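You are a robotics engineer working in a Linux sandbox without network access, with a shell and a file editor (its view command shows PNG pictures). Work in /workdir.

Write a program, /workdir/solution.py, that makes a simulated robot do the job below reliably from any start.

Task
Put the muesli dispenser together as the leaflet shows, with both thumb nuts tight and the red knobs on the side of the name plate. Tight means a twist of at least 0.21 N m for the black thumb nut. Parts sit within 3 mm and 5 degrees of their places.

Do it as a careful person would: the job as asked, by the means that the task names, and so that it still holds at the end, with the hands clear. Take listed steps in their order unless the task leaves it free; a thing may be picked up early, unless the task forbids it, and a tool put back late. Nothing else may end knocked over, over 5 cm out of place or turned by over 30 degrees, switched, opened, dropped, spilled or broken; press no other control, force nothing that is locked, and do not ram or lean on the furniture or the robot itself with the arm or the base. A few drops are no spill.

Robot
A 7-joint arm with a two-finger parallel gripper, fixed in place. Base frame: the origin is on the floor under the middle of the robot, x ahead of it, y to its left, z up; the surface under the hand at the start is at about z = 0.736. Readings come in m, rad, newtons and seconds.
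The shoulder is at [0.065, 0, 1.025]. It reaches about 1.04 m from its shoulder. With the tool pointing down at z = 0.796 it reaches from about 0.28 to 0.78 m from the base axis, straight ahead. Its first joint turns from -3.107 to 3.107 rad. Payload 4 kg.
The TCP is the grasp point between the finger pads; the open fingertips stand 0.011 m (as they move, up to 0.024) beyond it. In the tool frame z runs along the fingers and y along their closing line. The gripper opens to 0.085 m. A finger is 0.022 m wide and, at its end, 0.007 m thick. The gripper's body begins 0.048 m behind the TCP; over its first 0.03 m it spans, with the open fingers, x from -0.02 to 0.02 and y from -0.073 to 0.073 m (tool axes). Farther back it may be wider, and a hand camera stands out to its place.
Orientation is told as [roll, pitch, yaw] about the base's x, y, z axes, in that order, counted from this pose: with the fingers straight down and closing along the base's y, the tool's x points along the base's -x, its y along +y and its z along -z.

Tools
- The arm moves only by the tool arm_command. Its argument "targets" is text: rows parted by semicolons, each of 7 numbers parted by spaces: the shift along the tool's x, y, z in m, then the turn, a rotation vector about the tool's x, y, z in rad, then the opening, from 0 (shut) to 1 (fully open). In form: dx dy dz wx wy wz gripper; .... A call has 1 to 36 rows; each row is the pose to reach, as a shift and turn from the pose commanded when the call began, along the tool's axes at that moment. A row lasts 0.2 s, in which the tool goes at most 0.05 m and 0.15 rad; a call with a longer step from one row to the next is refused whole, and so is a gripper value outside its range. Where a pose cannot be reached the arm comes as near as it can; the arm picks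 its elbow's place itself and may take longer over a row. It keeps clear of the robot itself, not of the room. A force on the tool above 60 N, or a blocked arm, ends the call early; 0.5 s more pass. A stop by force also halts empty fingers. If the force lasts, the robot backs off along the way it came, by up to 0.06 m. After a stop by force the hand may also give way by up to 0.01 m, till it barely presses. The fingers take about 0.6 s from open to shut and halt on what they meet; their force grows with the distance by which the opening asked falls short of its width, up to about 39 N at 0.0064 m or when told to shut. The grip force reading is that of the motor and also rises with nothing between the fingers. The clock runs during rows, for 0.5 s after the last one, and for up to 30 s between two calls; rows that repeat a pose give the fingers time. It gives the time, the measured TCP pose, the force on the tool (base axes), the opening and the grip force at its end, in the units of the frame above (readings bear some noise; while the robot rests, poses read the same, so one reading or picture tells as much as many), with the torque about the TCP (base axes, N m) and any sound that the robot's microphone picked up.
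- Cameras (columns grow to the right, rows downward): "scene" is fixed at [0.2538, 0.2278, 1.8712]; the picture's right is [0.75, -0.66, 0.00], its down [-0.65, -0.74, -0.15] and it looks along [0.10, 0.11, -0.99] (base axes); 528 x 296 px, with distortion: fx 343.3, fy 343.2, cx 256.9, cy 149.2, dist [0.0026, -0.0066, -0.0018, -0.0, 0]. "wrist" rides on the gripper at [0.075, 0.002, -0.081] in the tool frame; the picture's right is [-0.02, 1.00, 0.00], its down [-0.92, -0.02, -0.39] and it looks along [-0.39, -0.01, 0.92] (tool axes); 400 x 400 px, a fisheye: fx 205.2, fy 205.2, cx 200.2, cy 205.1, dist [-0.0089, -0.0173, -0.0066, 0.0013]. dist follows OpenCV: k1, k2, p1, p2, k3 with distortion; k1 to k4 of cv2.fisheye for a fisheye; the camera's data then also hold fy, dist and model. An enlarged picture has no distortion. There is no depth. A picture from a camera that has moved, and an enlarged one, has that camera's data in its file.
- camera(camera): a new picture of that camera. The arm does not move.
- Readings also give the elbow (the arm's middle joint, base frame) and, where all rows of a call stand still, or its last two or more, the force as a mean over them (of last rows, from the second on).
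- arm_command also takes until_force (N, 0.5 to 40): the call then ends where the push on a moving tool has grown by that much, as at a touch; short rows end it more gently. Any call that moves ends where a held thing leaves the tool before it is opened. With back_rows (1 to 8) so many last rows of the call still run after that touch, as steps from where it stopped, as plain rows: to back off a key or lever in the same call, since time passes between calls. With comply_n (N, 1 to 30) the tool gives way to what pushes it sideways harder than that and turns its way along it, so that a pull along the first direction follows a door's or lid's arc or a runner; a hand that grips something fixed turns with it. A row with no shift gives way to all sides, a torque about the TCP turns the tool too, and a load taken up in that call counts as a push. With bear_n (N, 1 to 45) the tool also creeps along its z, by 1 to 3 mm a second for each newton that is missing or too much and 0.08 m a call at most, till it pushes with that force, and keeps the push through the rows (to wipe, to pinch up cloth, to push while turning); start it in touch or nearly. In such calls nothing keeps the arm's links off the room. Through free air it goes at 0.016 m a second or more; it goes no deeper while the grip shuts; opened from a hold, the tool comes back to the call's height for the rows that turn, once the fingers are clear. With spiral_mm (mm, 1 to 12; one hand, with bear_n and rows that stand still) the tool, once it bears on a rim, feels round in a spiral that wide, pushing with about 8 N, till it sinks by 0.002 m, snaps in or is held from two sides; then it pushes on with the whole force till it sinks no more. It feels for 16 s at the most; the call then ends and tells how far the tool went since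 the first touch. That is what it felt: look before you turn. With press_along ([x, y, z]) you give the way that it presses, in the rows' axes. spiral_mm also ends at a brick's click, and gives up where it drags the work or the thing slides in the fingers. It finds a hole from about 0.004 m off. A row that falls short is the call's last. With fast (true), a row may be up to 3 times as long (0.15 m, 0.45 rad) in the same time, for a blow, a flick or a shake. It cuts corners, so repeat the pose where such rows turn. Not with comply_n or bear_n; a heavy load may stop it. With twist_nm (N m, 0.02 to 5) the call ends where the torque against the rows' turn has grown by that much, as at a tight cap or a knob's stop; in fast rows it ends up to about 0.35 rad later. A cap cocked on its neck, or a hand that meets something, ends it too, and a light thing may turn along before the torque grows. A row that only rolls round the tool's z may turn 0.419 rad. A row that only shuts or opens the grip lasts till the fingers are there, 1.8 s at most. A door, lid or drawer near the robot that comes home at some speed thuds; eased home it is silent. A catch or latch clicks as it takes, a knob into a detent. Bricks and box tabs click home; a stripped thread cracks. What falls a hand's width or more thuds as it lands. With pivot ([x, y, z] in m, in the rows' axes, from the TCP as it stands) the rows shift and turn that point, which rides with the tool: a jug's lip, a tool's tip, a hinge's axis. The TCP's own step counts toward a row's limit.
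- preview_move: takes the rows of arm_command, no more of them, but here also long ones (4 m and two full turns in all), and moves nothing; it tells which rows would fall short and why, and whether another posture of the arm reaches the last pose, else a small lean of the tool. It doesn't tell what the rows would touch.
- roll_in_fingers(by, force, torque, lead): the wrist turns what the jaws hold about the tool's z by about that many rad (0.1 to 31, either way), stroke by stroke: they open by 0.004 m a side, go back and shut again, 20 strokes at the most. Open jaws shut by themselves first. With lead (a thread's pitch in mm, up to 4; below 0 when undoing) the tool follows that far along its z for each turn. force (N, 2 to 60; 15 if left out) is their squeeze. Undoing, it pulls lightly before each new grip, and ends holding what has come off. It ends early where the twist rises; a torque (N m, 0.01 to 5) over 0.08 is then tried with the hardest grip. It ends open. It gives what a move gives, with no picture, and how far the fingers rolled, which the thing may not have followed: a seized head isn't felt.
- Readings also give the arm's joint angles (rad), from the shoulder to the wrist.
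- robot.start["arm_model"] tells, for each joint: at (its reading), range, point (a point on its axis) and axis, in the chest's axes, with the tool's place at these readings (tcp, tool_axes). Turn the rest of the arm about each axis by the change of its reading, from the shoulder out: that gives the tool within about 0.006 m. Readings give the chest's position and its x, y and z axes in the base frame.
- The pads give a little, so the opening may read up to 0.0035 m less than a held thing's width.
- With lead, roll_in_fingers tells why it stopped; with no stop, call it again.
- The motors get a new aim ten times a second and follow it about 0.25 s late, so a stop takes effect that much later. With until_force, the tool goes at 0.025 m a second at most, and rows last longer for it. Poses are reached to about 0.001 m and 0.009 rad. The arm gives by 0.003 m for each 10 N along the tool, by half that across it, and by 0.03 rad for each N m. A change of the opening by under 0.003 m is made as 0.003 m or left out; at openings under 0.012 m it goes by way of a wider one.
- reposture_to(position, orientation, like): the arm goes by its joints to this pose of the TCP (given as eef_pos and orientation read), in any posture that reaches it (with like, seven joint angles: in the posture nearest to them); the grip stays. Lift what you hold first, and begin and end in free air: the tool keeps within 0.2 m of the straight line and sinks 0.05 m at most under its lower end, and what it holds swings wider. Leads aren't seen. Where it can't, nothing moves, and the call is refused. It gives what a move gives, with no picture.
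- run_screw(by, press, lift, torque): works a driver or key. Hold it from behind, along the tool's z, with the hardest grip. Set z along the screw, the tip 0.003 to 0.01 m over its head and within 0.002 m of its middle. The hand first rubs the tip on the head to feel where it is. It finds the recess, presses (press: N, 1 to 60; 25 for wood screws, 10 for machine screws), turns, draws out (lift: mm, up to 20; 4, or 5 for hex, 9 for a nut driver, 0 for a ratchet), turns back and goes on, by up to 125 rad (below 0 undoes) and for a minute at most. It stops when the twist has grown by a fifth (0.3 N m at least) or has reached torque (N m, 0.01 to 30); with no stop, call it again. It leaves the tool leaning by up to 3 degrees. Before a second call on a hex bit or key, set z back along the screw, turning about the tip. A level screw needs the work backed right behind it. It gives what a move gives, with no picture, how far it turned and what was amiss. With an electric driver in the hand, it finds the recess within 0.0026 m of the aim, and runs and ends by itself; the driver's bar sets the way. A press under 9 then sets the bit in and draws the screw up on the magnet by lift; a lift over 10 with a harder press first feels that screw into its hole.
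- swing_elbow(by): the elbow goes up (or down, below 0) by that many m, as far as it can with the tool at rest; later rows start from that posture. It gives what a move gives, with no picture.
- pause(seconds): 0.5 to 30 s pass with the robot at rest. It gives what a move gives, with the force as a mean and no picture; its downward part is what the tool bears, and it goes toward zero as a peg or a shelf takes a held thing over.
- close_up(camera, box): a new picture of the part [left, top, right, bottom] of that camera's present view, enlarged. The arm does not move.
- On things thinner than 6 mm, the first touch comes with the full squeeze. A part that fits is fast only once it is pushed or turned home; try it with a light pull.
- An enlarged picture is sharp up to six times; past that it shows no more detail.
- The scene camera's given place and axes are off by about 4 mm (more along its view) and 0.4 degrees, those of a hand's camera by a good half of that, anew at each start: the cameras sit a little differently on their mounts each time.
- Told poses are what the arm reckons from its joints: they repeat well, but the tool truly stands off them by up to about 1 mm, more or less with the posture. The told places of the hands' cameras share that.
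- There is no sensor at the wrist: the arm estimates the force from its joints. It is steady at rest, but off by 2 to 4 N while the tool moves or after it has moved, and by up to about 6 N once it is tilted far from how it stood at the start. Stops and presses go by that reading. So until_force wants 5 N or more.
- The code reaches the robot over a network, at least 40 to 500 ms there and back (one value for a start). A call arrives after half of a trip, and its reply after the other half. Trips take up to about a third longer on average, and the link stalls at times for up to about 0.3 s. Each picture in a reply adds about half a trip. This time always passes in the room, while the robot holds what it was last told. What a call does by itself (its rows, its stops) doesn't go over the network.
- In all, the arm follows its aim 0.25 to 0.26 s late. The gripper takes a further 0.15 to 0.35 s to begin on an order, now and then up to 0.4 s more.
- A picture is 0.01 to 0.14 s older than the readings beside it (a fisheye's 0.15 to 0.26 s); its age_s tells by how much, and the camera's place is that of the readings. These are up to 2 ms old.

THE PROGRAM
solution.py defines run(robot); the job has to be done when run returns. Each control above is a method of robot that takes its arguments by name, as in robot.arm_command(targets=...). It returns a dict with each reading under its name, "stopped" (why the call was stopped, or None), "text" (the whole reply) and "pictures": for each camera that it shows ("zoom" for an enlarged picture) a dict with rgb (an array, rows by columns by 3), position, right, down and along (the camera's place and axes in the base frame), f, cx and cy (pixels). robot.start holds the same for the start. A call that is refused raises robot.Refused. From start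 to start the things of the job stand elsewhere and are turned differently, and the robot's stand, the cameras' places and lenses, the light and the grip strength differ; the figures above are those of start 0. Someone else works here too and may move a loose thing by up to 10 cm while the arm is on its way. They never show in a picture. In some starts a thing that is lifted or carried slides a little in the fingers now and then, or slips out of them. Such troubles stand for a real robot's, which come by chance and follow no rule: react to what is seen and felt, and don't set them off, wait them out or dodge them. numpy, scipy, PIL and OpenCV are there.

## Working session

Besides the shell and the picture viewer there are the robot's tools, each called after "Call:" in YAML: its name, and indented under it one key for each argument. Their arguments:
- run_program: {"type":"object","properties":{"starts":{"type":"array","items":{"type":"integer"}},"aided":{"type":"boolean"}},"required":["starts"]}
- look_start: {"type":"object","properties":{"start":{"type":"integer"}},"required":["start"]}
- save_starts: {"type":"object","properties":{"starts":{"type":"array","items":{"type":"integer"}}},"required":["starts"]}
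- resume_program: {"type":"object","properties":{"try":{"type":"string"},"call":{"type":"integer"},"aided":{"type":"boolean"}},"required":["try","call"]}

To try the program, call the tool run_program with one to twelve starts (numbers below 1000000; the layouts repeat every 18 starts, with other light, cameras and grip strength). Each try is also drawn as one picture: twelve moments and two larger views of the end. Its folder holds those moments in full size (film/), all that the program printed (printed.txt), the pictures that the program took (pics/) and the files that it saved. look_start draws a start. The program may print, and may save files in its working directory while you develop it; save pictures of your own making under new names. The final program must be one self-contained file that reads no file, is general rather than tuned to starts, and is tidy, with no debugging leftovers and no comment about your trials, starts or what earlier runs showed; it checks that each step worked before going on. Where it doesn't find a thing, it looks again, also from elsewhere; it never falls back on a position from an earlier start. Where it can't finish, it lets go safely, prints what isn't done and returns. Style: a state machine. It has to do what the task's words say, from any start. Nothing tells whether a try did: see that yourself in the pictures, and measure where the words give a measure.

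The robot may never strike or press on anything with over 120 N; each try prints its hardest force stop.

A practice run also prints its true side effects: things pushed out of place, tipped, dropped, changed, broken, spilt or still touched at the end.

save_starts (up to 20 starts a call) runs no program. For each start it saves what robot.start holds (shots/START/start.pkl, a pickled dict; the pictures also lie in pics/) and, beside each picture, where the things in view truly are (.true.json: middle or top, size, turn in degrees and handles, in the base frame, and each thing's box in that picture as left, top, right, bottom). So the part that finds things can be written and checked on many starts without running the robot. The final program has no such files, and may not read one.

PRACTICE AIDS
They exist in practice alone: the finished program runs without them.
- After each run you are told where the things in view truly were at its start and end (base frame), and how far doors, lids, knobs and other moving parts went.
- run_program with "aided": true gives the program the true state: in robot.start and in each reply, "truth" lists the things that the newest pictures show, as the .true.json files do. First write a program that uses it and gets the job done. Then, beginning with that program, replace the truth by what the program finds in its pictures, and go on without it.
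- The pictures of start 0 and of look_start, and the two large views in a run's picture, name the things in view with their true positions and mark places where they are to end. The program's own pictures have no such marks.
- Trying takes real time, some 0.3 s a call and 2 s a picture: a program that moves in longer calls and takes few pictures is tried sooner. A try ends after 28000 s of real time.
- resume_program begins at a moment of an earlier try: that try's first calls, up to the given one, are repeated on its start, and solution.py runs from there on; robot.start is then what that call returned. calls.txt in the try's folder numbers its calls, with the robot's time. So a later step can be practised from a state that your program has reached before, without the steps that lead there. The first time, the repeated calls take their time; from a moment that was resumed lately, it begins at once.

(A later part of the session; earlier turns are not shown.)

```bash
cd /workdir && show(){ awk "/## DROP $2/{f=1} f{print} /## SKIP $2/{exit}" runs/$1/log.txt | grep -E "DROP|NEWPLACE|found|find[0-9]|TROUBLE|grip |fit_part|SKIP" | cut -c1-170 | head -${3:-26}; echo; }; show 022_start181 "right nut"; show 022_start187 "left nut"; show 022_start187 "left chute"; grep -n "right nut" runs/022_start193/log.txt | head -3
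```

```text
## DROP right nut share 0.00 height 60 at [184.4 644.3 814.6]
!! TROUBLE bring right nut test drop
## NEWPLACE nut [194. 648. 755.] yaw 85.0 tilt 0 call 320
  found nut [193.1 648.3 754.7] lean 0 share 0.80 cpu 0
  find88 nut 0.80/530 moved [ 0.9 -1.3  0. ] [-0.   0.  -1.2] true [-0.9  0.3 -0.3] tilt 0/0.0 yaw 3.8 
  grip nut cost 0.00 w 26.4 polar [ 79. 655. 776.  -7. -19. -20.] 
  fit_part89 nut 0.94/258 moved [ 0.9 -0.6  0. ] [-0.   0.   0.9] true [-0.3 -0.5 -0.3] tilt 0/0.0 yaw 14.7 
  fit_part90 nut 0.91/540 moved [-0.2  0.1 -0.1] [-0.   0.  -8.3] true [-0.5 -0.4 -0.4] tilt 0/0.0 yaw -13.6 
## NEWPLACE nut [715. 384. 929.] yaw 75.0 tilt 0 call 340
## NEWPLACE nut [721. 377. 895.] yaw -11.0 tilt 45 call 408
  grip nut cost 0.00 w 26.4 polar [ 30. 752. 918.   8. -18.  23.] 
  fit_part118 nut 0.16/264 moved [ 0.3  0.5 -0.2] [-0.  0.  2.] true [-5.9  5.3  1.7] tilt 45/0.0 yaw 6.4 
!! TROUBLE approach right nut the nut is not where it was
  found wheel [777.1  74.8 764.5] lean 0 share 0.86 cpu 2
  find119 wheel 0.86/1475 moved [ 3.2 -0.9  0.1] [ 0.   0.  -0.5] true [-0.9 -0.2 -0.5] tilt 0/0.0 yaw 0.3 
!! TROUBLE find_parts right nut not in sight: nut
!! TROUBLE find_parts right nut not in sight: nut
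  found nut [-70.  228.  760.1] lean 90 share 0.44 cpu 1
  find120 nut 0.44/228 moved [1.8 0.  1. ] [-0.   9.9 -0. ] true [-558.   -18.  -139.9] tilt 0/90.0 yaw 7.8 
  grip nut cost 0.00 w 26.4 polar [121. 280. 774. -17.  42.  22.] ASIDE
  fit_part121 nut 0.17/302 moved [1.2 0.  0.5] [ 0.  2. -0.] true [-557.5  -16.5 -139.9] tilt 0/90.0 yaw 5.8 
!! TROUBLE approach right nut the nut is not where it was
## SKIP right nut

## DROP left nut share 0.55 height 171 at [680.4 -67.1 910.6]
!! TROUBLE bring left nut test drop
## NEWPLACE nut [694. -70. 745.] yaw -56.0 tilt 90 call 246
  found nut [ 702.5 -238.   764.9] lean 94 share 0.73 cpu 2
  find55 nut 0.73/322 moved [ 5.1 -9.2 -2.4] [ 3.6 -6.2 -1.9] true [ 22.5 289.   24.9] tilt 0/93.5 yaw 14.8 LOOSE
!! TROUBLE plan left nut there is no way to take the left nut
  found nut [ 678.4 -517.9  764.7] lean 152 share 0.54 cpu 5
  find56 nut 0.54/546 moved [ 0.8 -2.  -3.7] [-5.8  0.5 -3.9] true [-1.6  9.1 24.7] tilt 0/151.7 yaw 5.7 LOOSE
!! TROUBLE plan left nut there is no way to take the left nut
!! TROUBLE find_parts left nut not in sight: nut
!! TROUBLE find_parts left nut not in sight: nut
!! TROUBLE find_parts left nut not in sight: nut
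## SKIP left nut

## DROP left chute share 0.00 height 60 at [388.9  44.1 833.7]
!! TROUBLE bring left chute test drop
## NEWPLACE chute [473.  41. 763.] yaw -88.0 tilt 76 call 461
  found chute [ 500.2 -116.7  869.6] lean 93 share 0.73 cpu 6
  find75 chute 0.73/473 moved [ 1.1  5.3 -1.3] [3.  3.  1.1] true [  27.2 -157.7  106.6] tilt 76/93.0 yaw 79.5 LOOSE
  grip chute cost 0.90 w 53.7 polar [-15. 445. 886.   3. -39.   6.] ASIDE
  fit_part76 chute 0.51/604 moved [-4.  -1.  -0.8] [-1.3  2.5  6. ] true [  28.2 -157.8  104.3] tilt 76/90.6 yaw 84.0 LOOSE
  fit_part77 chute 0.45/946 moved [-3.1  0.1  1. ] [ 0.1 -2.4 -0.6] true [  27.2 -158.2   99.5] tilt 76/93.0 yaw 83.8 LOOSE
!! TROUBLE grasp left chute the fingers missed
  found chute [669.5 -32.5 801.1] lean 180 share 0.79 cpu 8
  find78 chute 0.79/1026 moved [ 0.4 -0.7  2.6] [-0.3  0.2  1.8] true [196.5 -73.5  38.1] tilt 76/179.6 yaw -42.7 LOOSE
!! TROUBLE plan left chute there is no way to take the left chute
  found chute [669.7 -31.6 800.4] lean 179 share 0.80 cpu 23
  find79 chute 0.80/1388 moved [-2.7  0.2 -5. ] [-0.3  9.1  0.1] true [196.7 -72.6  37.4] tilt 76/179.4 yaw 40.0 LOOSE
!! TROUBLE plan left chute there is no way to take the left chute
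  found chute [670.9 -32.5 811.7] lean 176 share 0.70 cpu 26
  find80 chute 0.70/1777 moved [-1.2  0.3  4. ] [2.2 2.8 1.7] true [197.9 -73.5  48.7] tilt 76/176.4 yaw -37.3 LOOSE
!! TROUBLE plan left chute there is no way to take the left chute
## SKIP left chute

354:== choose [right nut] call 319 cpu 75
355:== plan [right nut] call 319 cpu 75
356:!! TROUBLE plan right nut there is no way to take the right nut
```

```bash
cd /workdir && awk "/## DROP left nut/{f=1} f{print} /## SKIP/{exit}" runs/022_start193/log.txt | grep -E "DROP|NEWPLACE|found|find[0-9]|TROUBLE|grip |fit_part|SKIP|ACCEPT" | cut -c1-170 | head -40; awk "/NEWPLACE nut \[715/{f=1} f{print} /TROUBLE approach right nut/{exit}" runs/022_start181/log.txt | grep -vE "fit_stand" | cut -c1-150
```

```text
## DROP left nut share 0.60 height 173 at [538.3 117.8 924.9]
!! TROUBLE bring left nut test drop
## NEWPLACE nut [479.  55. 756.] yaw 79.0 tilt 90 call 196
  found nut [ 693.6 -167.3  807.7] lean 87 share 0.73 cpu 3
  find44 nut 0.73/395 moved [-0.1 -4.3  0.2] [-3.   1.6 -0. ] true [376.6 532.7  56.7] tilt 0/87.0 yaw -5.9 LOOSE
  grip nut cost 0.20 w 26.8 polar [-15. 657. 825.  -0.  -3.  -0.] ASIDE
  fit_part45 nut 0.08/304 moved [ 3.3 -0.6 -1. ] [-1.6 -1.7 -0.1] true [376.4 536.   56.8] tilt 0/85.8 yaw 2.1 LOOSE
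!! TROUBLE approach left nut the nut is not where it was
  found nut [1152.5 -150.8  757.6] lean 90 share 0.43 cpu 5
  find46 nut 0.43/225 moved [ 0.8 -0.   0.8] [ 0.  -3.3  0. ] true [835.5 549.2   6.6] tilt 0/90.0 yaw 5.7 
  grip nut cost 0.00 w 26.8 polar [-70. 743. 772.   1. -10.   8.] 
  fit_part47 nut 0.94/290 moved [-0.2  0.2  0. ] [-0.  0. -1.] true [ 0.6 -0.3  1. ] tilt 0/0.0 yaw -13.9 
  fit_part48 nut 0.89/586 moved [0.1 0.1 0. ] [0.  0.  0.4] true [ 0.7 -0.1  1.1] tilt 0/0.0 yaw -13.5 
## NEWPLACE nut [ 505. -118.  928.] yaw -98.0 tilt 0 call 281
## NEWPLACE nut [ 504. -117.  898.] yaw -170.0 tilt 0 call 306
  grip nut cost 0.00 w 26.8 polar [-15. 459. 917.   0.  -0.   2.] 
  fit_part60 nut 0.84/310 moved [ 0.3  0.2 -0. ] [-0.  -0.   6.2] true [0.3 0.1 0.8] tilt 0/0.0 yaw 13.9 
  fit_part61 nut 0.84/603 moved [-0.1 -0.1 -0.2] [ 0.  -0.   1.6] true [0.3 0.2 0.6] tilt 0/0.0 yaw -14.6 
  ACCEPT left nut [ 0. -0.  0.] askew 0.0 drift 0.0
!! TROUBLE plan right nut there is no way to take the right nut
!! TROUBLE find_parts right nut not in sight: nut
!! TROUBLE find_parts right nut not in sight: nut
  found nut [ 552.9 -104.7  775.6] lean 85 share 0.51 cpu 6
  find62 nut 0.51/534 moved [-0.1 -1.2  0.3] [-4.6 -1.1 -0. ] true [  48.9   12.3 -121.4] tilt 0/85.3 yaw 12.7 LOOSE
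  grip nut cost 0.20 w 26.8 polar [-10. 511. 787. -46.  23. -97.] ASIDE
  fit_part63 nut 0.58/394 moved [-0.8 -0.3 -1.8] [-3.7 -1.8  0. ] true [  48.8   14.4 -120.9] tilt 0/81.1 yaw 2.7 LOOSE
  fit_part64 nut 0.34/686 moved [-0.7  0.7 -0. ] [-0. -0. -0.] true [  48.5   14.6 -120. ] tilt 0/81.1 yaw 2.7 LOOSE
!! TROUBLE approach right nut the nut is not where it was
  found nut [ 692.8 -265.   782.4] lean 109 share 0.74 cpu 3
  find65 nut 0.74/471 moved [ 2.2 -2.6 -0.8] [18.6 -1.1  0. ] true [ 188.8 -148.  -114.6] tilt 0/108.6 yaw -12.3 LOOSE
!! TROUBLE plan right nut there is no way to take the right nut
  found nut [485.9  59.5 752.1] lean 0 share 0.51 cpu 5
  find66 nut 0.51/308 moved [ 0.6 -1.8 -0. ] [ 0.   0.  -0.5] true [ 6.9  4.5 -3.9] tilt 90/0.0 yaw 10.5 
  grip nut cost 0.00 w 26.8 polar [  8. 430. 771.   0.   0. -38.] 
  fit_part67 nut 0.39/238 moved [5.7 1.3 2.6] [ 25.6 -11.4   0.3] true [ 8.5 -0.1 -5.6] tilt 90/152.0 yaw -0.9 LOOSE
## SKIP right nut
## NEWPLACE nut [715. 384. 929.] yaw 75.0 tilt 0 call 340
   c340 t508 arm_ [710.8 377.4 950. ] F [-1. -1. -1.] Tz -0.11 w26.4 g39 q3567 [-0.6  0.3  1.2  0.5]  
== align [right nut] call 340 cpu 71
  fit_load92 nut 0.88/192 moved [-0.   0.2 -0.2] [ 0.2  0.  -0. ] true [-0.8 -0.1  0.5] tilt 0/0.3 yaw -13.9 
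  OFF [-1.3  1.4 37.3] [0.3 0.1 0.2] 
   c343 t510 arm_ [710.8 374.6 924.3] F [-1. -3.  0.] Tz 0.01 w26.4 g40 q3567 [-0.6  0.3  1.2  0.5]  
  fit_load94 nut 0.82/190 moved [ 0.   0.  -0.4] [0. 0. 0.] true [-0.8 -0.5 -0.2] tilt 0/0.1 yaw -13.9 
  OFF [-0.  -0.7 11.7] [0.  0.1 0.2] 
   c346 t513 arm_ [711.1 375.8 924.5] F [-0. -2. -1.] Tz -0.14 w26.4 g40 q3567 [-0.6  0.3  1.2  0.5]  
  fit_load96 nut 0.94/196 moved [ 0.2 -4.5 -4.2] [-12.1  -0.4   0. ] true [-1.4 -3.6 -4.1] tilt 1/12.1 yaw -14.4 
  OFF [ 0.4 -4.3  8. ] [-12.1  -0.7  -0.3] SLID
   c349 t517 arm_ [709.9 374.  927.2] F [ 0. -0. -0.] Tz -0.04 w26.4 g40 q3567 [-0.7  0.3  0.8  0.5]  
  fit_load98 nut 0.97/203 moved [ 0.   0.  -0.2] [-0.1 -0.   0. ] true [-1.7 -2.7 -5.4] tilt 12/0.5 yaw 15.0 
  OFF [-0.4 -0.3 11.5] [-0.5  0.1  0.1] 
== start_thread [right nut] call 351 cpu 73
   c352 t520 arm_ 6 [710.3 374.1 919.9] F [ 0. -1.  0.] Tz -0.07 w26.4 g40 q3567 [-0.7  0.3  0.8  0.5]  
   c353 t524 arm_ 0.25 [705.3 386.5 919.4] F [-2. -3. -3.] Tz 0.05 w26.4 g40 q3567 [ 0.3  0.3  1.  -1.1] STOP in row 13: the torque grew by the amount
   c354 t526 arm_ [707.4 387.2 919.9] F [-1. -2. -2.] Tz 0.03 w26.4 g40 q3567 [ 0.3  0.2  1.5 -1.4]  
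   c355 t527 arm_ [707.5 386.9 920.9] F [-0. -2. -2.] Tz 0.10 w26.4 g40 q3567 [ 0.3  0.2  1.5 -1.4]  
   c356 t529 arm_ 6 [707.6 386.7 925.5] F [-1. -4. -3.] Tz 0.26 w26.4 g40 q3567 [ 0.3  0.2  1.5 -1.3]  
== retry [right nut] call 356 cpu 73
   c357 t530 arm_ [708.2 385.9 930.6] F [-2. -2. -3.] Tz 0.25 w26.4 g40 q3567 [ 0.3  0.2  1.5 -1.3]  
== align [right nut] call 357 cpu 73
  fit_load100 nut 0.96/203 moved [-0.   0.1 -0.1] [-0.3 -0.   0. ] true [-2.3  1.  -4.8] tilt 12/0.3 yaw 14.3 
  OFF [ 1.3 -2.3 14.1] [ -0.4   0.1 -97.4] 
   c360 t539 arm_ [709.9 378.9 933.5] F [-0. -3. -0.] Tz -0.11 w26.4 g40 q3567 [-0.1  0.3  0.6 -0.4]  
   c361 t546 arm_ [710.9 374.  927.4] F [-2. -1.  0.] Tz -0.21 w25.6 g39 q3567 [-0.6  0.2  0.8  0.5]  
  fit_load102 nut 0.92/201 moved [-0.  -0.1 -0. ] [-0.   0.1  0.1] true [-1.6 -2.4 -5.2] tilt 12/0.1 yaw 6.7 
  OFF [-0.1 -0.6 11.5] [ 0.1 -0.  -0.2] 
== start_thread [right nut] call 363 cpu 73
   c364 t548 arm_ 6 [711.  374.5 919.8] F [-2. -1.  2.] Tz -0.12 w25.6 g40 q3567 [-0.6  0.2  0.8  0.5]  
   c365 t553 arm_ 0.25 [708.  388.1 919.6] F [-3. -3. -2.] Tz 0.26 w25.6 g40 q3567 [ 0.4  0.2  1.4 -1.3]  
   c366 t554 arm_ [708.  388.1 919.6] F [-2. -3. -3.] Tz 0.28 w25.6 g40 q3567 [ 0.4  0.2  1.4 -1.3]  
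   c367 t556 arm_ 6 [708.6 388.1 924.6] F [-0. -4. -1.] Tz 0.17 w25.6 g40 q3567 [ 0.4  0.2  1.5 -1.3]  
== retry [right nut] call 367 cpu 73
   c368 t558 arm_ [708.7 388.2 928.1] F [-1. -3. -3.] Tz 0.02 w25.6 g40 q3567 [ 0.4  0.2  1.5 -1.3]  
== align [right nut] call 368 cpu 73
  fit_load104 nut 0.92/203 moved [ 0.  -0.2 -0.2] [-0.3  0.1  0.1] true [-1.8  1.6 -4.9] tilt 12/0.3 yaw 6.8 
  OFF [ 1.8  2.5 12. ] [ -0.    0.4 -97. ] 
   c371 t566 arm_ [709.  379.4 933.1] F [-3. -4. -2.] Tz -0.08 w25.6 g40 q3567 [-0.   0.2  0.6 -0.4]  
   c372 t573 arm_ [708.3 373.5 926.8] F [-1. -3. -1.] Tz -0.02 w25.6 g40 q3567 [-0.6  0.2  0.8  0.6]  
  fit_load106 nut 0.89/200 moved [-0.1 -0.2 -0.2] [-0.   0.1  0.1] true [-1.1 -2.7 -5.5] tilt 12/0.3 yaw 6.8 
  OFF [-0.5 -0.2 11.3] [ 0.2 -0.1  0.1] 
   c375 t575 arm_ [709.2 372.8 927.4] F [-0. -2. -1.] Tz 0.03 w25.6 g40 q3567 [-0.6  0.2  0.8  0.6]  
  fit_load108 nut 0.91/202 moved [-0.1 -0.2 -0.1] [-0.1  0.1  0.1] true [-1.4 -2.1 -5.1] tilt 12/0.2 yaw 6.8 
  OFF [ 0.3 -0.1 11.6] [ 0.2 -0.1 -0. ] 
== start_thread [right nut] call 377 cpu 74
   c378 t578 arm_ 6 [709.3 373.1 920.2] F [ 0. -2. -1.] Tz 0.01 w25.6 g39 q3567 [-0.6  0.2  0.8  0.6]  
   c379 t583 arm_ 0.25 [705.  386.  920.8] F [-2. -3. -2.] Tz 0.22 w25.6 g40 q3567 [ 0.4  0.2  1.3 -1.3] STOP in row 14: the torque grew by the amount
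   c380 t584 arm_ [705.3 386.8 919.6] F [-2. -3. -1.] Tz 0.27 w25.6 g40 q3567 [ 0.4  0.2  1.4 -1.3]  
   c381 t585 arm_ [705.4 386.6 920.6] F [-1. -5. -2.] Tz 0.28 w25.6 g40 q3567 [ 0.4  0.2  1.4 -1.3]  
   c382 t587 arm_ 6 [705.4 386.6 926.4] F [-1. -4. -2.] Tz 0.05 w25.6 g40 q3567 [ 0.4  0.2  1.5 -1.3]  
== retry [right nut] call 382 cpu 74
   c383 t588 arm_ [705.3 386.7 930.3] F [-3. -3. -3.] Tz 0.27 w25.6 g40 q3567 [ 0.4  0.2  1.5 -1.3]  
== align [right nut] call 383 cpu 74
  fit_load110 nut 0.93/201 moved [ 0.  -0.2 -0.2] [-0.3  0.1  0.1] true [-2.1  1.1 -5.5] tilt 12/0.4 yaw 6.8 
  OFF [-0.3 -2.7 14.4] [ -0.3   0.3 -97.1] 
   c386 t597 arm_ [707.7 379.8 933. ] F [-1. -2. -1.] Tz -0.02 w25.6 g39 q3567 [ 0.   0.2  0.6 -0.4]  
   c387 t604 arm_ [710.2 375.2 927.9] F [-2. -3. -0.] Tz -0.12 w25.6 g40 q3567 [-0.6  0.2  0.8  0.6]  
  fit_load112 nut 0.93/204 moved [ 0.  -0.2 -0.1] [-0.1  0.1  0.1] true [-1.3 -2.4 -5.2] tilt 12/0.4 yaw 7.0 
  OFF [-0.1  0.1 12.5] [0.2 0.3 0.1] 
== start_thread [right nut] call 389 cpu 75
   c390 t607 arm_ 6 [709.5 375.4 919.9] F [-2. -2.  1.] Tz -0.14 w25.6 g40 q3567 [-0.6  0.2  0.8  0.6]  
   c391 t612 arm_ 0.25 [706.3 389.1 920.4] F [-2. -3. -1.] Tz 0.18 w25.6 g40 q3567 [ 0.5  0.1  1.4 -1.3] STOP in row 15: the torque grew by the amount
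   c392 t613 arm_ [707.1 389.1 919.3] F [-2. -1. -1.] Tz -0.05 w25.6 g40 q3567 [ 0.5  0.1  1.5 -1.3]  
   c393 t614 arm_ [707.2 389.1 920.1] F [-2. -2. -3.] Tz 0.21 w25.6 g40 q3567 [ 0.5  0.1  1.5 -1.3]  
   c394 t616 arm_ 6 [707.3 389.4 924.7] F [-2. -3. -2.] Tz 0.26 w25.6 g40 q3567 [ 0.5  0.1  1.5 -1.3]  
== retry [right nut] call 394 cpu 75
   c395 t618 arm_ [707.9 389.1 928.6] F [-1. -2. -2.] Tz 0.11 w25.6 g40 q3567 [ 0.5  0.1  1.5 -1.3]  
== align [right nut] call 395 cpu 75
  fit_load114 nut 0.90/200 moved [-0.1 -0.2  0.1] [-0.2  0.1  0.1] true [-1.8  1.7 -5. ] tilt 12/0.1 yaw 6.4 
  OFF [-0.5  3.  12.8] [  0.1   0.  -97.5] 
   c398 t626 arm_ [708.9 380.1 932.2] F [-1. -4.  1.] Tz 0.22 w25.6 g40 q3567 [ 0.1  0.2  0.6 -0.4]  
   c399 t633 arm_ [709.7 372.5 927.8] F [-1. -2.  1.] Tz -0.09 w25.2 g40 q3567 [-0.5  0.1  0.8  0.6]  
  fit_load116 nut 0.96/186 moved [-0.  -0.2  0.2] [-0.1  0.1  0.1] true [-2.  -2.4 -4.3] tilt 12/0.0 yaw 7.1 
  OFF [-0.4 -0.4 12.3] [0.  0.  0.2] 
== start_thread [right nut] call 401 cpu 75
   c402 t636 arm_ 6 [709.6 372.8 920.7] F [-1. -2.  2.] Tz -0.20 w25.2 g40 q3567 [-0.5  0.1  0.8  0.6]  
   c403 t640 arm_ 0.25 [705.  380.4 922. ] F [-1. -3.  0.] Tz 0.08 w25.2 g39 q3567 [ 0.3  0.1  0.7 -0.7] STOP in row 10: the torque grew by the amount
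   c404 t642 arm_ [706.3 386.  918.2] F [-2. -2. -1.] Tz 0.23 w25.6 g39 q3567 [ 0.5  0.1  1.5 -1.3]  
   c405 t644 arm_ [706.6 386.1 919. ] F [-2. -3. -2.] Tz 0.23 w25.6 g40 q3567 [ 0.5  0.1  1.4 -1.3]  
   c406 t647 arm_ 6 [706.6 386.  923.3] F [-2. -4. -1.] Tz 0.33 w25.2 g40 q3567 [ 0.5  0.1  1.5 -1.3]  
   c407 t648 arm_ [707.  386.7 918.4] F [-2. -2. -3.] Tz 0.22 w25.2 g40 q3567 [ 0.5  0.1  1.5 -1.3]  
## NEWPLACE nut [721. 377. 895.] yaw -11.0 tilt 45 call 408
   c408 t650 arm_ [707.  386.8 918.4] F [-2. -2. -2.] Tz 0.22 w40.4 g0 q3567 [ 0.5  0.1  1.5 -1.3]  
   c409 t652 arm_ [699.4 382.5 966.5] F [-2. -2. -2.] Tz 0.10 w40.4 g0 q3567 [ 0.5  0.1  1.5 -1.3]  
== plan [right nut] call 409 cpu 75
== approach [right nut] call 409 cpu 77
  grip nut cost 0.00 w 26.4 polar [ 30. 752. 918.   8. -18.  23.] 
   c410 t658 arm_ [ 699.6  370.  1067.3] F [-1. -2.  1.] Tz -0.20 w40.4 g0 q3567 [ 0.  -0.2  1.5  0.5]  
   c411 t659 arm_ [ 699.6  370.  1067.3] F [-2. -2.  1.] Tz -0.20 w40.4 g0 q3567 [ 0.  -0.2  1.5  0.5]  
  fit_part118 nut 0.16/264 moved [ 0.3  0.5 -0.2] [-0.  0.  2.] true [-5.9  5.3  1.7] tilt 45/0.0 yaw 6.4 
!! TROUBLE approach right nut the nut is not where it was
```

```bash
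cd /workdir && cat src/e_search.py
```

```text
# -------------------------------------------------------------------- search

CELL, LAYER, BINS, CHART_BYTES = 2.5 * MM, 6 * MM, 16, 70e6


def edge_channels(image):
    """Edge strength by direction: toward lighter, toward redder, and of either sign."""
    light = image.mean(2) + 25
    redness = (image[..., 0] - image[..., 1:].mean(2)) / light
    off = wrap(np.arange(256) * 2 * math.pi / 256 - np.arange(BINS)[:, None] * 2 * math.pi / BINS)
    lobes = np.clip(1.5 - np.abs(off) / (18 * DEG), 0, 1).astype(np.float32)
    either = lobes.reshape(2, BINS // 2, -1).max(0)
    for field, half, directions in ((np.log(light), 0.25, lobes), (redness, 0.1, lobes), (np.log(light), 0.06, either)):
        size, angle = cv2.cartToPolar(*[cv2.Sobel(field, cv2.CV_32F, dx, 1 - dx, scale=0.25) for dx in (1, 0)])
        size, angle = np.maximum(size - 0.03, 0), (angle * 128 / math.pi).astype(int) % 256
        for lobe in directions:
            channel = (lobe[angle] * (255 * size / (size + half))).astype(np.uint8)
            yield cv2.GaussianBlur(cv2.dilate(channel, np.ones((3, 3))), (0, 0), 1.0)


class Sheet:
    """The edges in a view, redrawn as if the camera looked straight down."""

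    def __init__(self, view, table):
        self.eye = view.pose[:3, 3]
        self.step = CELL / 2 / (self.eye[2] - table)
        corners = view.rays(np.array([(0, 0), (1, 0), (0, 1), (1, 1)]) * view.limits)
        corners = np.clip(corners[:, :2] / np.maximum(-corners[:, 2:], 0.1), -1, 1)
        self.low = corners.min(0)
        across = np.stack(np.meshgrid(*[np.arange(a, b + self.step, self.step)
                                        for a, b in zip(self.low, corners.max(0))]), -1)
        pixels = view.project(self.eye + np.dstack([across, -np.ones(across.shape[:2])]))[0]
        sparse = pixels[::4, ::4]
        free = view.first_hits(sparse.reshape(-1, 2), [view.hand])[1].reshape(sparse.shape[:2]) != HAND
        free = cv2.resize(cv2.erode(free.astype(np.uint8), np.ones((5, 5))), pixels.shape[1::-1])
        weight = (free * view.shows(pixels) * np.exp(-(across ** 2).sum(2) / 0.12)).astype(np.float32)
        shrink = functools.partial(cv2.resize, dsize=None, fx=0.7, fy=0.7)
        self.weight, self.channels = shrink(weight), np.array(list(map(shrink, edge_channels(view.colours(pixels)))))
        self.low, self.step = self.low + 0.2 * self.step, self.step / 0.7


class Chart:
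    """Edges over a part of the table, gathered from several views for any height."""

    def __init__(self, sheets, table, middle, radius):
        self.sheets, self.table, self.layers = sheets, table, {}
        self.axes = [np.arange(value - radius, value + radius, CELL) for value in middle[:2]]
        self.cells = len(self.axes[1]), len(self.axes[0])

    def layer(self, number, channel):
        """One channel at one height. They are made eight at a time, and the oldest are dropped."""
        key = number, channel // 8
        if key not in self.layers:
            if len(self.layers) * 8 * math.prod(self.cells) > CHART_BYTES:
                del self.layers[next(iter(self.layers))]
            total, weights = np.zeros((8, *self.cells), np.float32), np.full(self.cells, 1e-9, np.float32)
            for sheet in self.sheets:
                drop = max(sheet.eye[2] - self.table - number * LAYER, 0.01)
                x, y = [np.rint(((axis - eye) / drop - low) / sheet.step).astype(int)
                        for axis, eye, low in zip(self.axes, sheet.eye, sheet.low)]
                rows = slice(*np.searchsorted(y, (0, sheet.weight.shape[0])))
                columns = slice(*np.searchsorted(x, (0, sheet.weight.shape[1])))
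                weight = sheet.weight[y[rows]][:, x[columns]]
                total[:, rows, columns] += sheet.channels[8 * key[1]:][:8, y[rows]][:, :, x[columns]] * weight
                weights[rows, columns] += weight
            self.layers[key] = (total / weights).astype(np.uint8)
        self.layers[key] = self.layers.pop(key)
        return self.layers[key][channel % 8]

    def scores(self, points, bins, lighter, redder):
        """For each cell, how well edge points agree with the chart when set off from that cell."""
        signed = (bins + BINS // 2 * (lighter + redder < 0)) % BINS
        channels = np.where(lighter != 0, signed, np.where(redder != 0, BINS + signed, 2 * BINS + bins % (BINS // 2)))
        total, (height, width) = np.zeros(self.cells, np.uint16), self.cells
        for (x, y, z), channel in zip(np.rint(points / (CELL, CELL, LAYER)).astype(int), channels):
            if abs(x) < width and abs(y) < height:
                total[max(-y, 0):height - y, max(-x, 0):width - x] += \
                    self.layer(z, channel)[max(y, 0):height + y, max(x, 0):width + x]
        return total / np.float32(255 * len(points))

    def places(self, body, count, taken=(), anywhere=0, yaws=None, heights=(0.0,)):
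        """For each height the likeliest places, with their scores, of a body that is given resting at the origin.

        So many of them lie beside the bodies that have taken some of the table, and so many more anywhere.
        """
        above = {"rgb": np.zeros((600, 600, 3)), "position": 2 * UP, "right": (1, 0, 0), "down": (0, -1, 0),
                 "along": -UP, "f": 2000, "cx": 300, "cy": 300}
        outline = Outline(View(above, Lens("above", above), hand_at(frame(9 * UP), 0)), body, [])
        points = body.point(outline.local)
        pick = np.flatnonzero(points[:, 2] < (0.09 if body.kind == "leaflet" else 0.15))
        pick = np.random.default_rng(0).permutation(pick)
        pick = pick[np.argsort(np.arange(len(pick)) / (1 + 2 * np.abs(outline.lighter + outline.redder)[pick]))][:90]
        angles = np.arctan2(-outline.normals[pick, 1], outline.normals[pick, 0])
        found = []
        for height in heights:
            best, best_yaw = np.zeros(self.cells, np.float32), np.zeros(self.cells, np.float32)
            for yaw in yaws_for(body) if yaws is None else yaws:
                bins = np.rint((angles + yaw) * BINS / (2 * math.pi)).astype(int)
                scores = self.scores(carry(upright(UP * height, yaw), points[pick]), bins,
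                                     outline.lighter[pick], outline.redder[pick])
                best_yaw[scores > best] = yaw
                best = np.maximum(best, scores)
            for number in range(anywhere + count):
                for other in taken if number == anywhere else ():
                    cells = (other.corners()[:, :2] - (self.axes[0][0], self.axes[1][0])) / CELL
                    cv2.fillConvexPoly(best, cv2.convexHull(cells.astype(np.int32)), 0)
                row, column = np.unravel_index(best.argmax(), best.shape)
                pose = upright((self.axes[0][column], self.axes[1][row], self.table + height), best_yaw[row, column])
                found.append((float(best[row, column]), body.at(pose @ body.pose)))
                cv2.circle(best, (int(column), int(row)), 4 + 3 * max(number - anywhere - 1, 0), 0, -1)
        return found


ON_TABLE = (5 * MM, 5 * MM, 0.3 * MM, 0, 0, 0.1, 0)
LOOSE = (5 * MM, 5 * MM, 6 * MM, 0.12, 0.12, 0.12, 0)
SEATED = (1 * MM, 1 * MM, 0.3 * MM, 0.2 * DEG, 0.2 * DEG, 1 * DEG, 0)
SEEN, SURE = 0.5, 0.72


def resting(body, turn_by=(0, 0, 0)):
    """The body after that turn (degrees), lying over the origin."""
    body = body.at(frame(rotation=turn(np.array(turn_by) * DEG)))
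    return body.at(shifted(body.pose, (*-body.centre[:2], -body.bottom)))


def rest_poses(body):
    return [resting(body, turn_by) for turn_by in ((0, 0, 0), *KINDS[body.kind].rests)]


def lookalikes(body):
    about = body.seat(body.shape.centre)
    changes = [frame(np.array(change[3:] or (0, 0, 0)) * MM, turn(np.array(change[:3]) * DEG))
               for change in KINDS[body.kind].lookalikes]
    return [body] + [body.at(about @ change @ inverse(about) @ body.pose) for change in changes]


def tilted_poses(body):
    """The body in all the tilts in which it may lean on something."""
    kind, step = KINDS[body.kind], np.clip(1.2 / body.reach, 9, 22.5)
    span = 360 / kind.copies if kind.axis[2] else 360
    return [resting(body, (tilt * math.cos(side), tilt * math.sin(side), 0))
            for tilt in np.arange(step, kind.most_tilt, step)
            for side in np.linspace(0, span * DEG, math.ceil(span * math.sin(tilt * DEG) / step), endpoint=False)]


def nearest_views(views, body, count):
    skin = body.skin()[::5]
    views = [view for view in views if view.shows(view.project(skin)[0]).mean() > 0.25]
    return sorted(views, key=lambda view: norm((view.pose[:3, 3] - body.centre)[:2]))[:count]


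def yaws_for(body):
    """Turns about the vertical that are worth telling apart."""
    kind = KINDS[body.kind]
    copies = kind.copies if abs(body.pose[2, :3] @ kind.axis) > 0.99 else 1
    if copies > 4:
        return [0.0]
    return np.arange(0, 2 * math.pi / copies, 2 * CELL / np.linalg.norm(body.corners()[:, :2], axis=1).max())


def plainness(body, views, others):
    """The share of a body's faces that the views show as even and in the colour of their paint."""
    agree = [False] * 10
    for outline in outlines_of(body, views, others, 1 * MM):
        view = outline.view
        edges, depth = view.project(body.point(outline.local))
        step = max(view.focal / np.median(depth) * MM, 1)
        corners = view.project(body.corners())[0]
        pixels = np.stack(np.meshgrid(*np.linspace(corners.min(0), corners.max(0), 24).T), -1).reshape(-1, 2)
        own, paint = view.first_hits(pixels, [body])
        inside = view.shows(pixels) & (own < view.first_hits(pixels, others + [view.hand])[0])
        inside &= np.linalg.norm(pixels[:, None] - edges, axis=2).min(1) > 2.5 * step
        colours = view.colours(pixels[:, None] + circle(1.5 * step, 4))
        light = colours.mean(2) + 25
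        red, green, blue = ((colours.mean(1) + 10) / (view.lens.ground + 10)).T
        painted = ((red > 1.4 * blue) == (paint == RED)) & ((paint != DARK) | (green < 0.75))
        agree.extend((painted & (np.ptp(light, axis=1) < 0.2 * light.mean(1)))[inside])
    return np.mean(agree)


def propped(body, others, table):
    """Whether a body lies on one of the others, or leans on one with its foot on the table."""
    if body.bottom < table + 0.02:
        return clearance(body, others) < 8 * MM
    return any(clearance(body.at(raised(body.pose, -drop * MM)), others) < 1 * MM for drop in (4, 8, 12))


def best_fits(places, views, others, freedom=ON_TABLE, most=7):
    """The likeliest free places of a body tried against the views: the fits that hold, with their merits."""
    widest = 8 * MM if freedom == LOOSE else 5 * MM
    table = min([other.bottom for other in others], default=0)
    places = (place for place in sorted(places, key=lambda place: -place[0])
              if place[0] > 0.2 and clearance(place[1], others) > -6 * MM
              and (freedom != LOOSE or propped(place[1], others, table)))
    fits = []
    for score, body in itertools.islice(places, most):
        chosen = nearest_views(views, body, 4 if body.reach < 0.16 else 6)
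        fit = Fit(body, chosen, others, frame(body.centre), freedom, widest, 2 * MM)
        sunk = freedom == LOOSE and fit.body.bottom < table - 5 * MM
        if fit.share > SEEN and not sunk and plainness(fit.body, chosen, others) >= KINDS[body.kind].plain:
            fit.share -= 0.2 * (len(chosen) == 1)
            fits.append((score + fit.share, fit))
    return fits


def best_body(places, views, others, freedom):
    fits = best_fits(places, views, others, freedom, 3)
    return max(fits, key=lambda pair: pair[0])[1].body if fits else None


def share_seen(body, views, others):
    """How much of a body's outline the views show about where it is thought to be."""
    return Fit(body, views, others, body.pose, SEATED, 2.5 * MM, 1.5 * MM).share
```

```bash
cd /workdir && sed -n 95,292p src/d_vision.py
```

```text
        def both_sides(bodies, times=1):
            found = view.first_hits(np.vstack([pixels - times * step, pixels + times * step]), bodies)
            return found[0].reshape(2, -1), found[1].reshape(2, -1)

        own, own_paint = both_sides([body])
        rest, rest_paint = both_sides(others)
        paint = np.where(own < rest, own_paint, rest_paint)
        slack = 4 * MM + np.sqrt(2 * np.abs(radii[index, 0]) * np.linalg.norm(step, axis=1) * depth / view.focal)
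        behind = own.max(0) > distance + slack
        painted = (own_paint[0] != own_paint[1]) & (np.abs(own - distance).min(0) < slack)
        covered = np.minimum(rest, both_sides([view.hand], 5)[0]).min(0) < distance - slack
        drawn = shape.always[index] & ((own.min(0) > distance - slack) | body.seen_through(eye, points))
        keep = (behind & (own.min(0) < distance + slack) | painted | drawn) & ~covered
        keep &= drawn | (paint != DARK).any(0)
        dark, red = (paint == DARK).astype(int) - (paint == WHITE), (paint == RED).astype(int)
        self.index = index[keep]
        self.local, self.normals = body.local(points[keep]), normals[keep]
        self.lighter = np.sign(dark[0] - dark[1])[keep]
        self.redder = np.where(self.lighter == 0, (red[1] - red[0])[keep], 0)
        self.outward = np.zeros(len(self.local), int)
        if shape.glossy:
            plain = [(both_sides(others, times)[1] == PLAIN).all(0) for times in (5, 10, 15, 20)]
            self.outward = self.lighter * np.all(plain, 0)[keep]
        self.found = self.strength = None

    def __len__(self):
        return len(self.local)

    def contrasts(self, span):
        """How much of the expected contrast there is at each pixel step across each edge point."""
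        pixels = self.view.project(self.body.point(self.local))[0]
        across = pixels[:, None] + self.normals[:, None] * np.arange(-span - 1, span + 2)[:, None]
        run = (self.normals[:, ::-1] * (1, -1))[:, None]
        colours = sum(self.view.colours(across + run * k) for k in (-2.4, -1.2, 0, 1.2, 2.4)) / 5
        light = cv2.blur(colours.mean(2), (15, 1), borderType=cv2.BORDER_REPLICATE)[:, 1:-1] + 25
        change = (colours[:, 2:] - colours[:, :-2]) / light[..., None]
        contrast = np.sqrt(change.mean(2) ** 2 + 3 * change.var(2))
        redness = change[..., 0] - change[..., 1:].mean(2)
        contrast = np.where(self.redder[:, None] != 0, 1.5 * self.redder[:, None] * redness, contrast)
        lighter = (self.lighter - self.outward)[:, None]
        contrast = np.where(lighter != 0, lighter * change[..., 0], contrast)
        return pixels, contrast * self.view.shows(across[:, 1:-1], 1)

    def match(self, distance):
        """Note the strongest picture edges within that distance of each edge point."""
        scale = self.view.focal / np.median(self.view.project(self.body.point(self.local))[1])
        band = int(np.clip(9 * MM * scale, 4, 20)) if self.outward.any() else 0
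        span = int(np.clip(distance * scale, 4, 40)) + band
        pixels, contrast = self.contrasts(span)
        left, mid, right = contrast[:, :-2], contrast[:, 1:-1], contrast[:, 2:]
        peaks = np.where((mid >= left) & (mid > right) & (mid > 0.035), mid, 0)
        for side in SIDES if band else ():
            # A glossy thing is full of glints; the last strong edge before the plain ground is its rim.
            rows = peaks[self.outward == side, ::side]
            beyond = np.max([np.roll(rows, -k, 1) for k in range(1, band + 1)], 0)
            rows = rows * (beyond < rows / 2) * (rows > rows.max(1, keepdims=True) / 2)
            rows[:, -band:] = 0
            peaks[self.outward == side, ::side] = rows
        fine = np.clip((left - right) / (2 * np.minimum(left - 2 * mid + right, -1e-6)), -0.5, 0.5)
        best = np.argsort(-peaks, axis=1)[:, :4]
        peaks = np.take_along_axis(peaks, best, 1)
        self.strength = peaks / (peaks + 0.12) * np.sqrt(peaks / (peaks[:, :1] + 1e-9))
        self.found = (pixels * self.normals).sum(1)[:, None] + best + np.take_along_axis(fine, best, 1) - span + 1

    def misses(self, blur):
        """For each point: pixels to its edge, the trust in that edge, and pixels gained per shift."""
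        view = self.view
        points = self.body.point(self.local)
        pixels, depth = view.project(points)
        gaps = self.found - (pixels * self.normals).sum(1)[:, None]
        spread = np.maximum(blur * view.focal / depth, 0.7)
        trust = self.strength * np.exp(-0.5 * (gaps / spread[:, None]) ** 2)
        best = trust.argmax(1)[:, None]
        trust = np.take_along_axis(trust, best, 1)[:, 0]
        slope = np.column_stack([self.normals * view.focal, -((pixels - view.middle) * self.normals).sum(1)])
        slope = slope / depth[:, None] @ view.pose[:3, :3].T
        return points, np.take_along_axis(gaps, best, 1)[:, 0], trust, spread, slope


def twist_columns(pose, points, slope):
    """Pixels gained per shift and turn of a frame, in its own axes."""
    return np.hstack([slope @ pose[:3, :3], np.cross(points - pose[:3, 3], slope) @ pose[:3, :3]])


def twisted(pose, twist):
    return pose @ frame(twist[:3], turn(twist[3:6]))


def narrowing(widest, finest):
    """Search distances for the rounds of a fit."""
    return np.geomspace(widest, finest, 2 + int(math.log(widest / finest) / 0.42))


def outlines_of(body, views, others, distance):
    outlines = [outline for outline in (Outline(view, body, others) for view in views) if len(outline) > 3]
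    for outline in outlines:
        outline.match(distance)
    return outlines


class Fit:
    """A body drawn onto the edges in some views, and the share of its outline that was found there.

    The body may shift along and turn about the axes of a frame, and grow, by about the seven freedoms.
    """

    def __init__(self, body, views, others, about, freedom, widest=4 * MM, finest=0.0):
        self.body = body = body.at(body.pose)
        finest = max(finest, body.shape.blur * MM)
        self.share, self.trust, self.count = 0.0, 0.0, 0
        rider, moved = inverse(about) @ body.pose, np.zeros(7)
        stiffness = np.diag(np.maximum(freedom, 1e-7) ** -2.0)
        for distance in narrowing(widest, finest):
            outlines = outlines_of(body, views, others, distance)
            # Points on one edge err together, so many of them tell little more than a few.
            weight = 40 / (40 + sum(map(len, outlines))) * distance / finest
            for _ in range(3 if outlines else 0):
                normal, pull, trusts = stiffness.copy(), -stiffness @ moved, []
                for outline in outlines:
                    points, gaps, trust, spread, slope = outline.misses(distance * 0.4)
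                    growth = ((points - body.position) * slope).sum(1) / body.size
                    columns = np.column_stack([twist_columns(about, points, slope), growth])
                    weighted = columns.T * (weight * trust / spread ** 2)
                    normal, pull = normal + weighted @ columns, pull + weighted @ gaps
                    trusts.extend(trust)
                step = np.linalg.solve(normal, pull)
                about, moved = twisted(about, step), moved + step
                body.pose, body.size = about @ rider, body.size + step[6]
                self.share, self.count = float(np.mean(np.array(trusts) > 0.12)), len(trusts)
                self.trust = float(np.mean(trusts))


def best_seen(fits):
    return max(fits, key=lambda fit: fit.share + fit.trust)


def likelier(expected, other, margin=0.1):
    """The expected fit, unless the other one is clearly better seen."""
    margin *= 2 if other.body.shape.glossy else 1
    return other if other.share > expected.share + margin and other.trust > 1.03 * expected.trust else expected


def slides(held, pinch):
    """Small moves that a pinched part may have made: down, swung between the pads, or sagged across them."""
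    step = min(5 * MM / np.linalg.norm(held.corners() - pinch[:3, 3], axis=1).max(), 7 * DEG)
    axes = (X, Y) if KINDS[held.kind].sags else (Y,)
    turns = [frame(rotation=turn(axis * step * times)) for axis in axes for times in (1, -1, 3, -3)]
    return [frame(-UP * drop * MM) for drop in (3.5, 7, 10.5, 14)] + [pinch @ by @ inverse(pinch) for by in turns]


def fit_in_fingers(held, pinch, freedom, views, others):
    """A fit of a held part near to how it was gripped, or else where it has slid to; and whether it has."""
    widest = max(4 * MM, 0.07 * held.reach)
    fit = first = Fit(held, views, others, pinch, freedom, widest)
    for _ in range(3):
        if fit.share > 0.82:
            break
        tries = [Fit(held.at(by @ held.pose), views, others, pinch, freedom, widest) for by in slides(held, pinch)]
        slid = best_seen(tries + [Fit(held, views, others, pinch, 3 * np.array(freedom), 2 * widest)])
        if likelier(fit, slid, 0.06) is fit:
            break
        fit, held = slid, slid.body
    return fit, fit is not first


def calibrate(lens, bodies, views, others):
    """Find how the camera sits, and the common size and table height of bodies seen from several sides."""
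    first_view = 8 + 3 * len(bodies)
    freedom = np.concatenate([[3 * MM] * 3, [0.005] * 3, [0.05, 0.01], [0.01, 0.01, 0.1] * len(bodies),
                              ([0.35 * MM] * 3 + [0.001] * 3) * len(views)])
    moved = np.zeros(len(freedom))
    moved[:6] = *lens.error[:3, 3], *turn_vector(lens.error[:3, :3])
    for distance in narrowing(12 * MM, 0.7 * MM):
        outlines = [outline for body in bodies for outline in
                    outlines_of(body, views, [b for b in bodies + others if b is not body], distance)]
        for _ in range(4):
            normal, pull = np.diag(freedom ** -2), -moved / freedom ** 2
            for outline in outlines:
                body, view = outline.body, outline.view
                points, gaps, trust, spread, slope = outline.misses(distance * 0.4)
                camera = -twist_columns(view.pose, points, slope)
                own = twist_columns(frame(body.position), points, slope)
                growth = ((points - body.position) * slope).sum(1) / body.size
                columns = np.column_stack([camera, growth, own[:, [2, 0, 1, 5]], camera])
                index = np.r_[0:8, 8 + 3 * bodies.index(body) + np.arange(3),
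                              first_view + 6 * views.index(view) + np.arange(6)]
                weighted = columns.T * (0.5 * trust / spread ** 2)
                normal[np.ix_(index, index)] += weighted @ columns
                pull[index] += weighted @ gaps
            step = np.linalg.solve(normal, pull)
            moved += step
            lens.error = twisted(lens.error, step)
            for body, (x, y, yaw) in zip(bodies, step[8:first_view].reshape(-1, 3)):
                body.pose = frame(body.position + (x, y, step[7]), turn(UP * yaw) @ body.pose[:3, :3])
                body.size += step[6]
            for view, twist in zip(views, step[first_view:].reshape(-1, 6)):
                view.told = twisted(view.told, twist)
```

```bash
cd /workdir && python3 -c "
import cv2,numpy as np
ims=[cv2.imread(f'runs/022_start181/f{n:03d}.jpg') for n in (94,96,98)]
print([i.shape for i in ims])
ims=[i[:,-i.shape[0]:] for i in ims]
cv2.imwrite('tmp/m.png',cv2.resize(np.hstack(ims),None,fx=1.3,fy=1.3))"
```

```text
[(400, 800, 3), (400, 800, 3), (400, 800, 3)]
```

View /workdir/tmp/m.png

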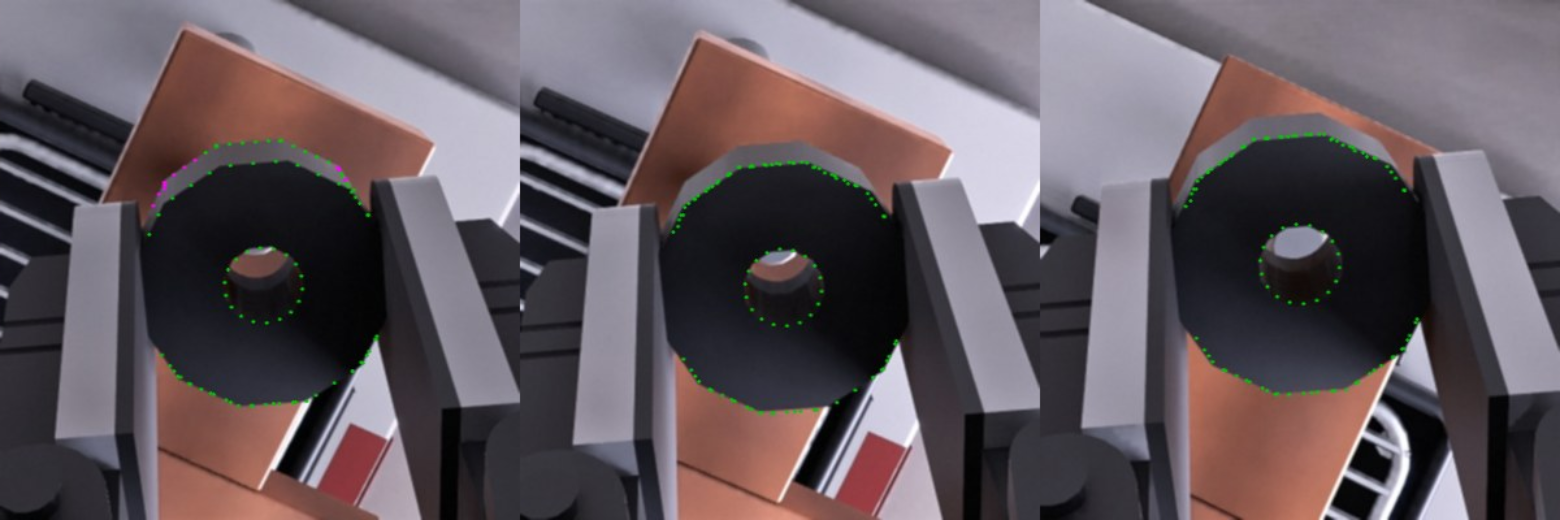

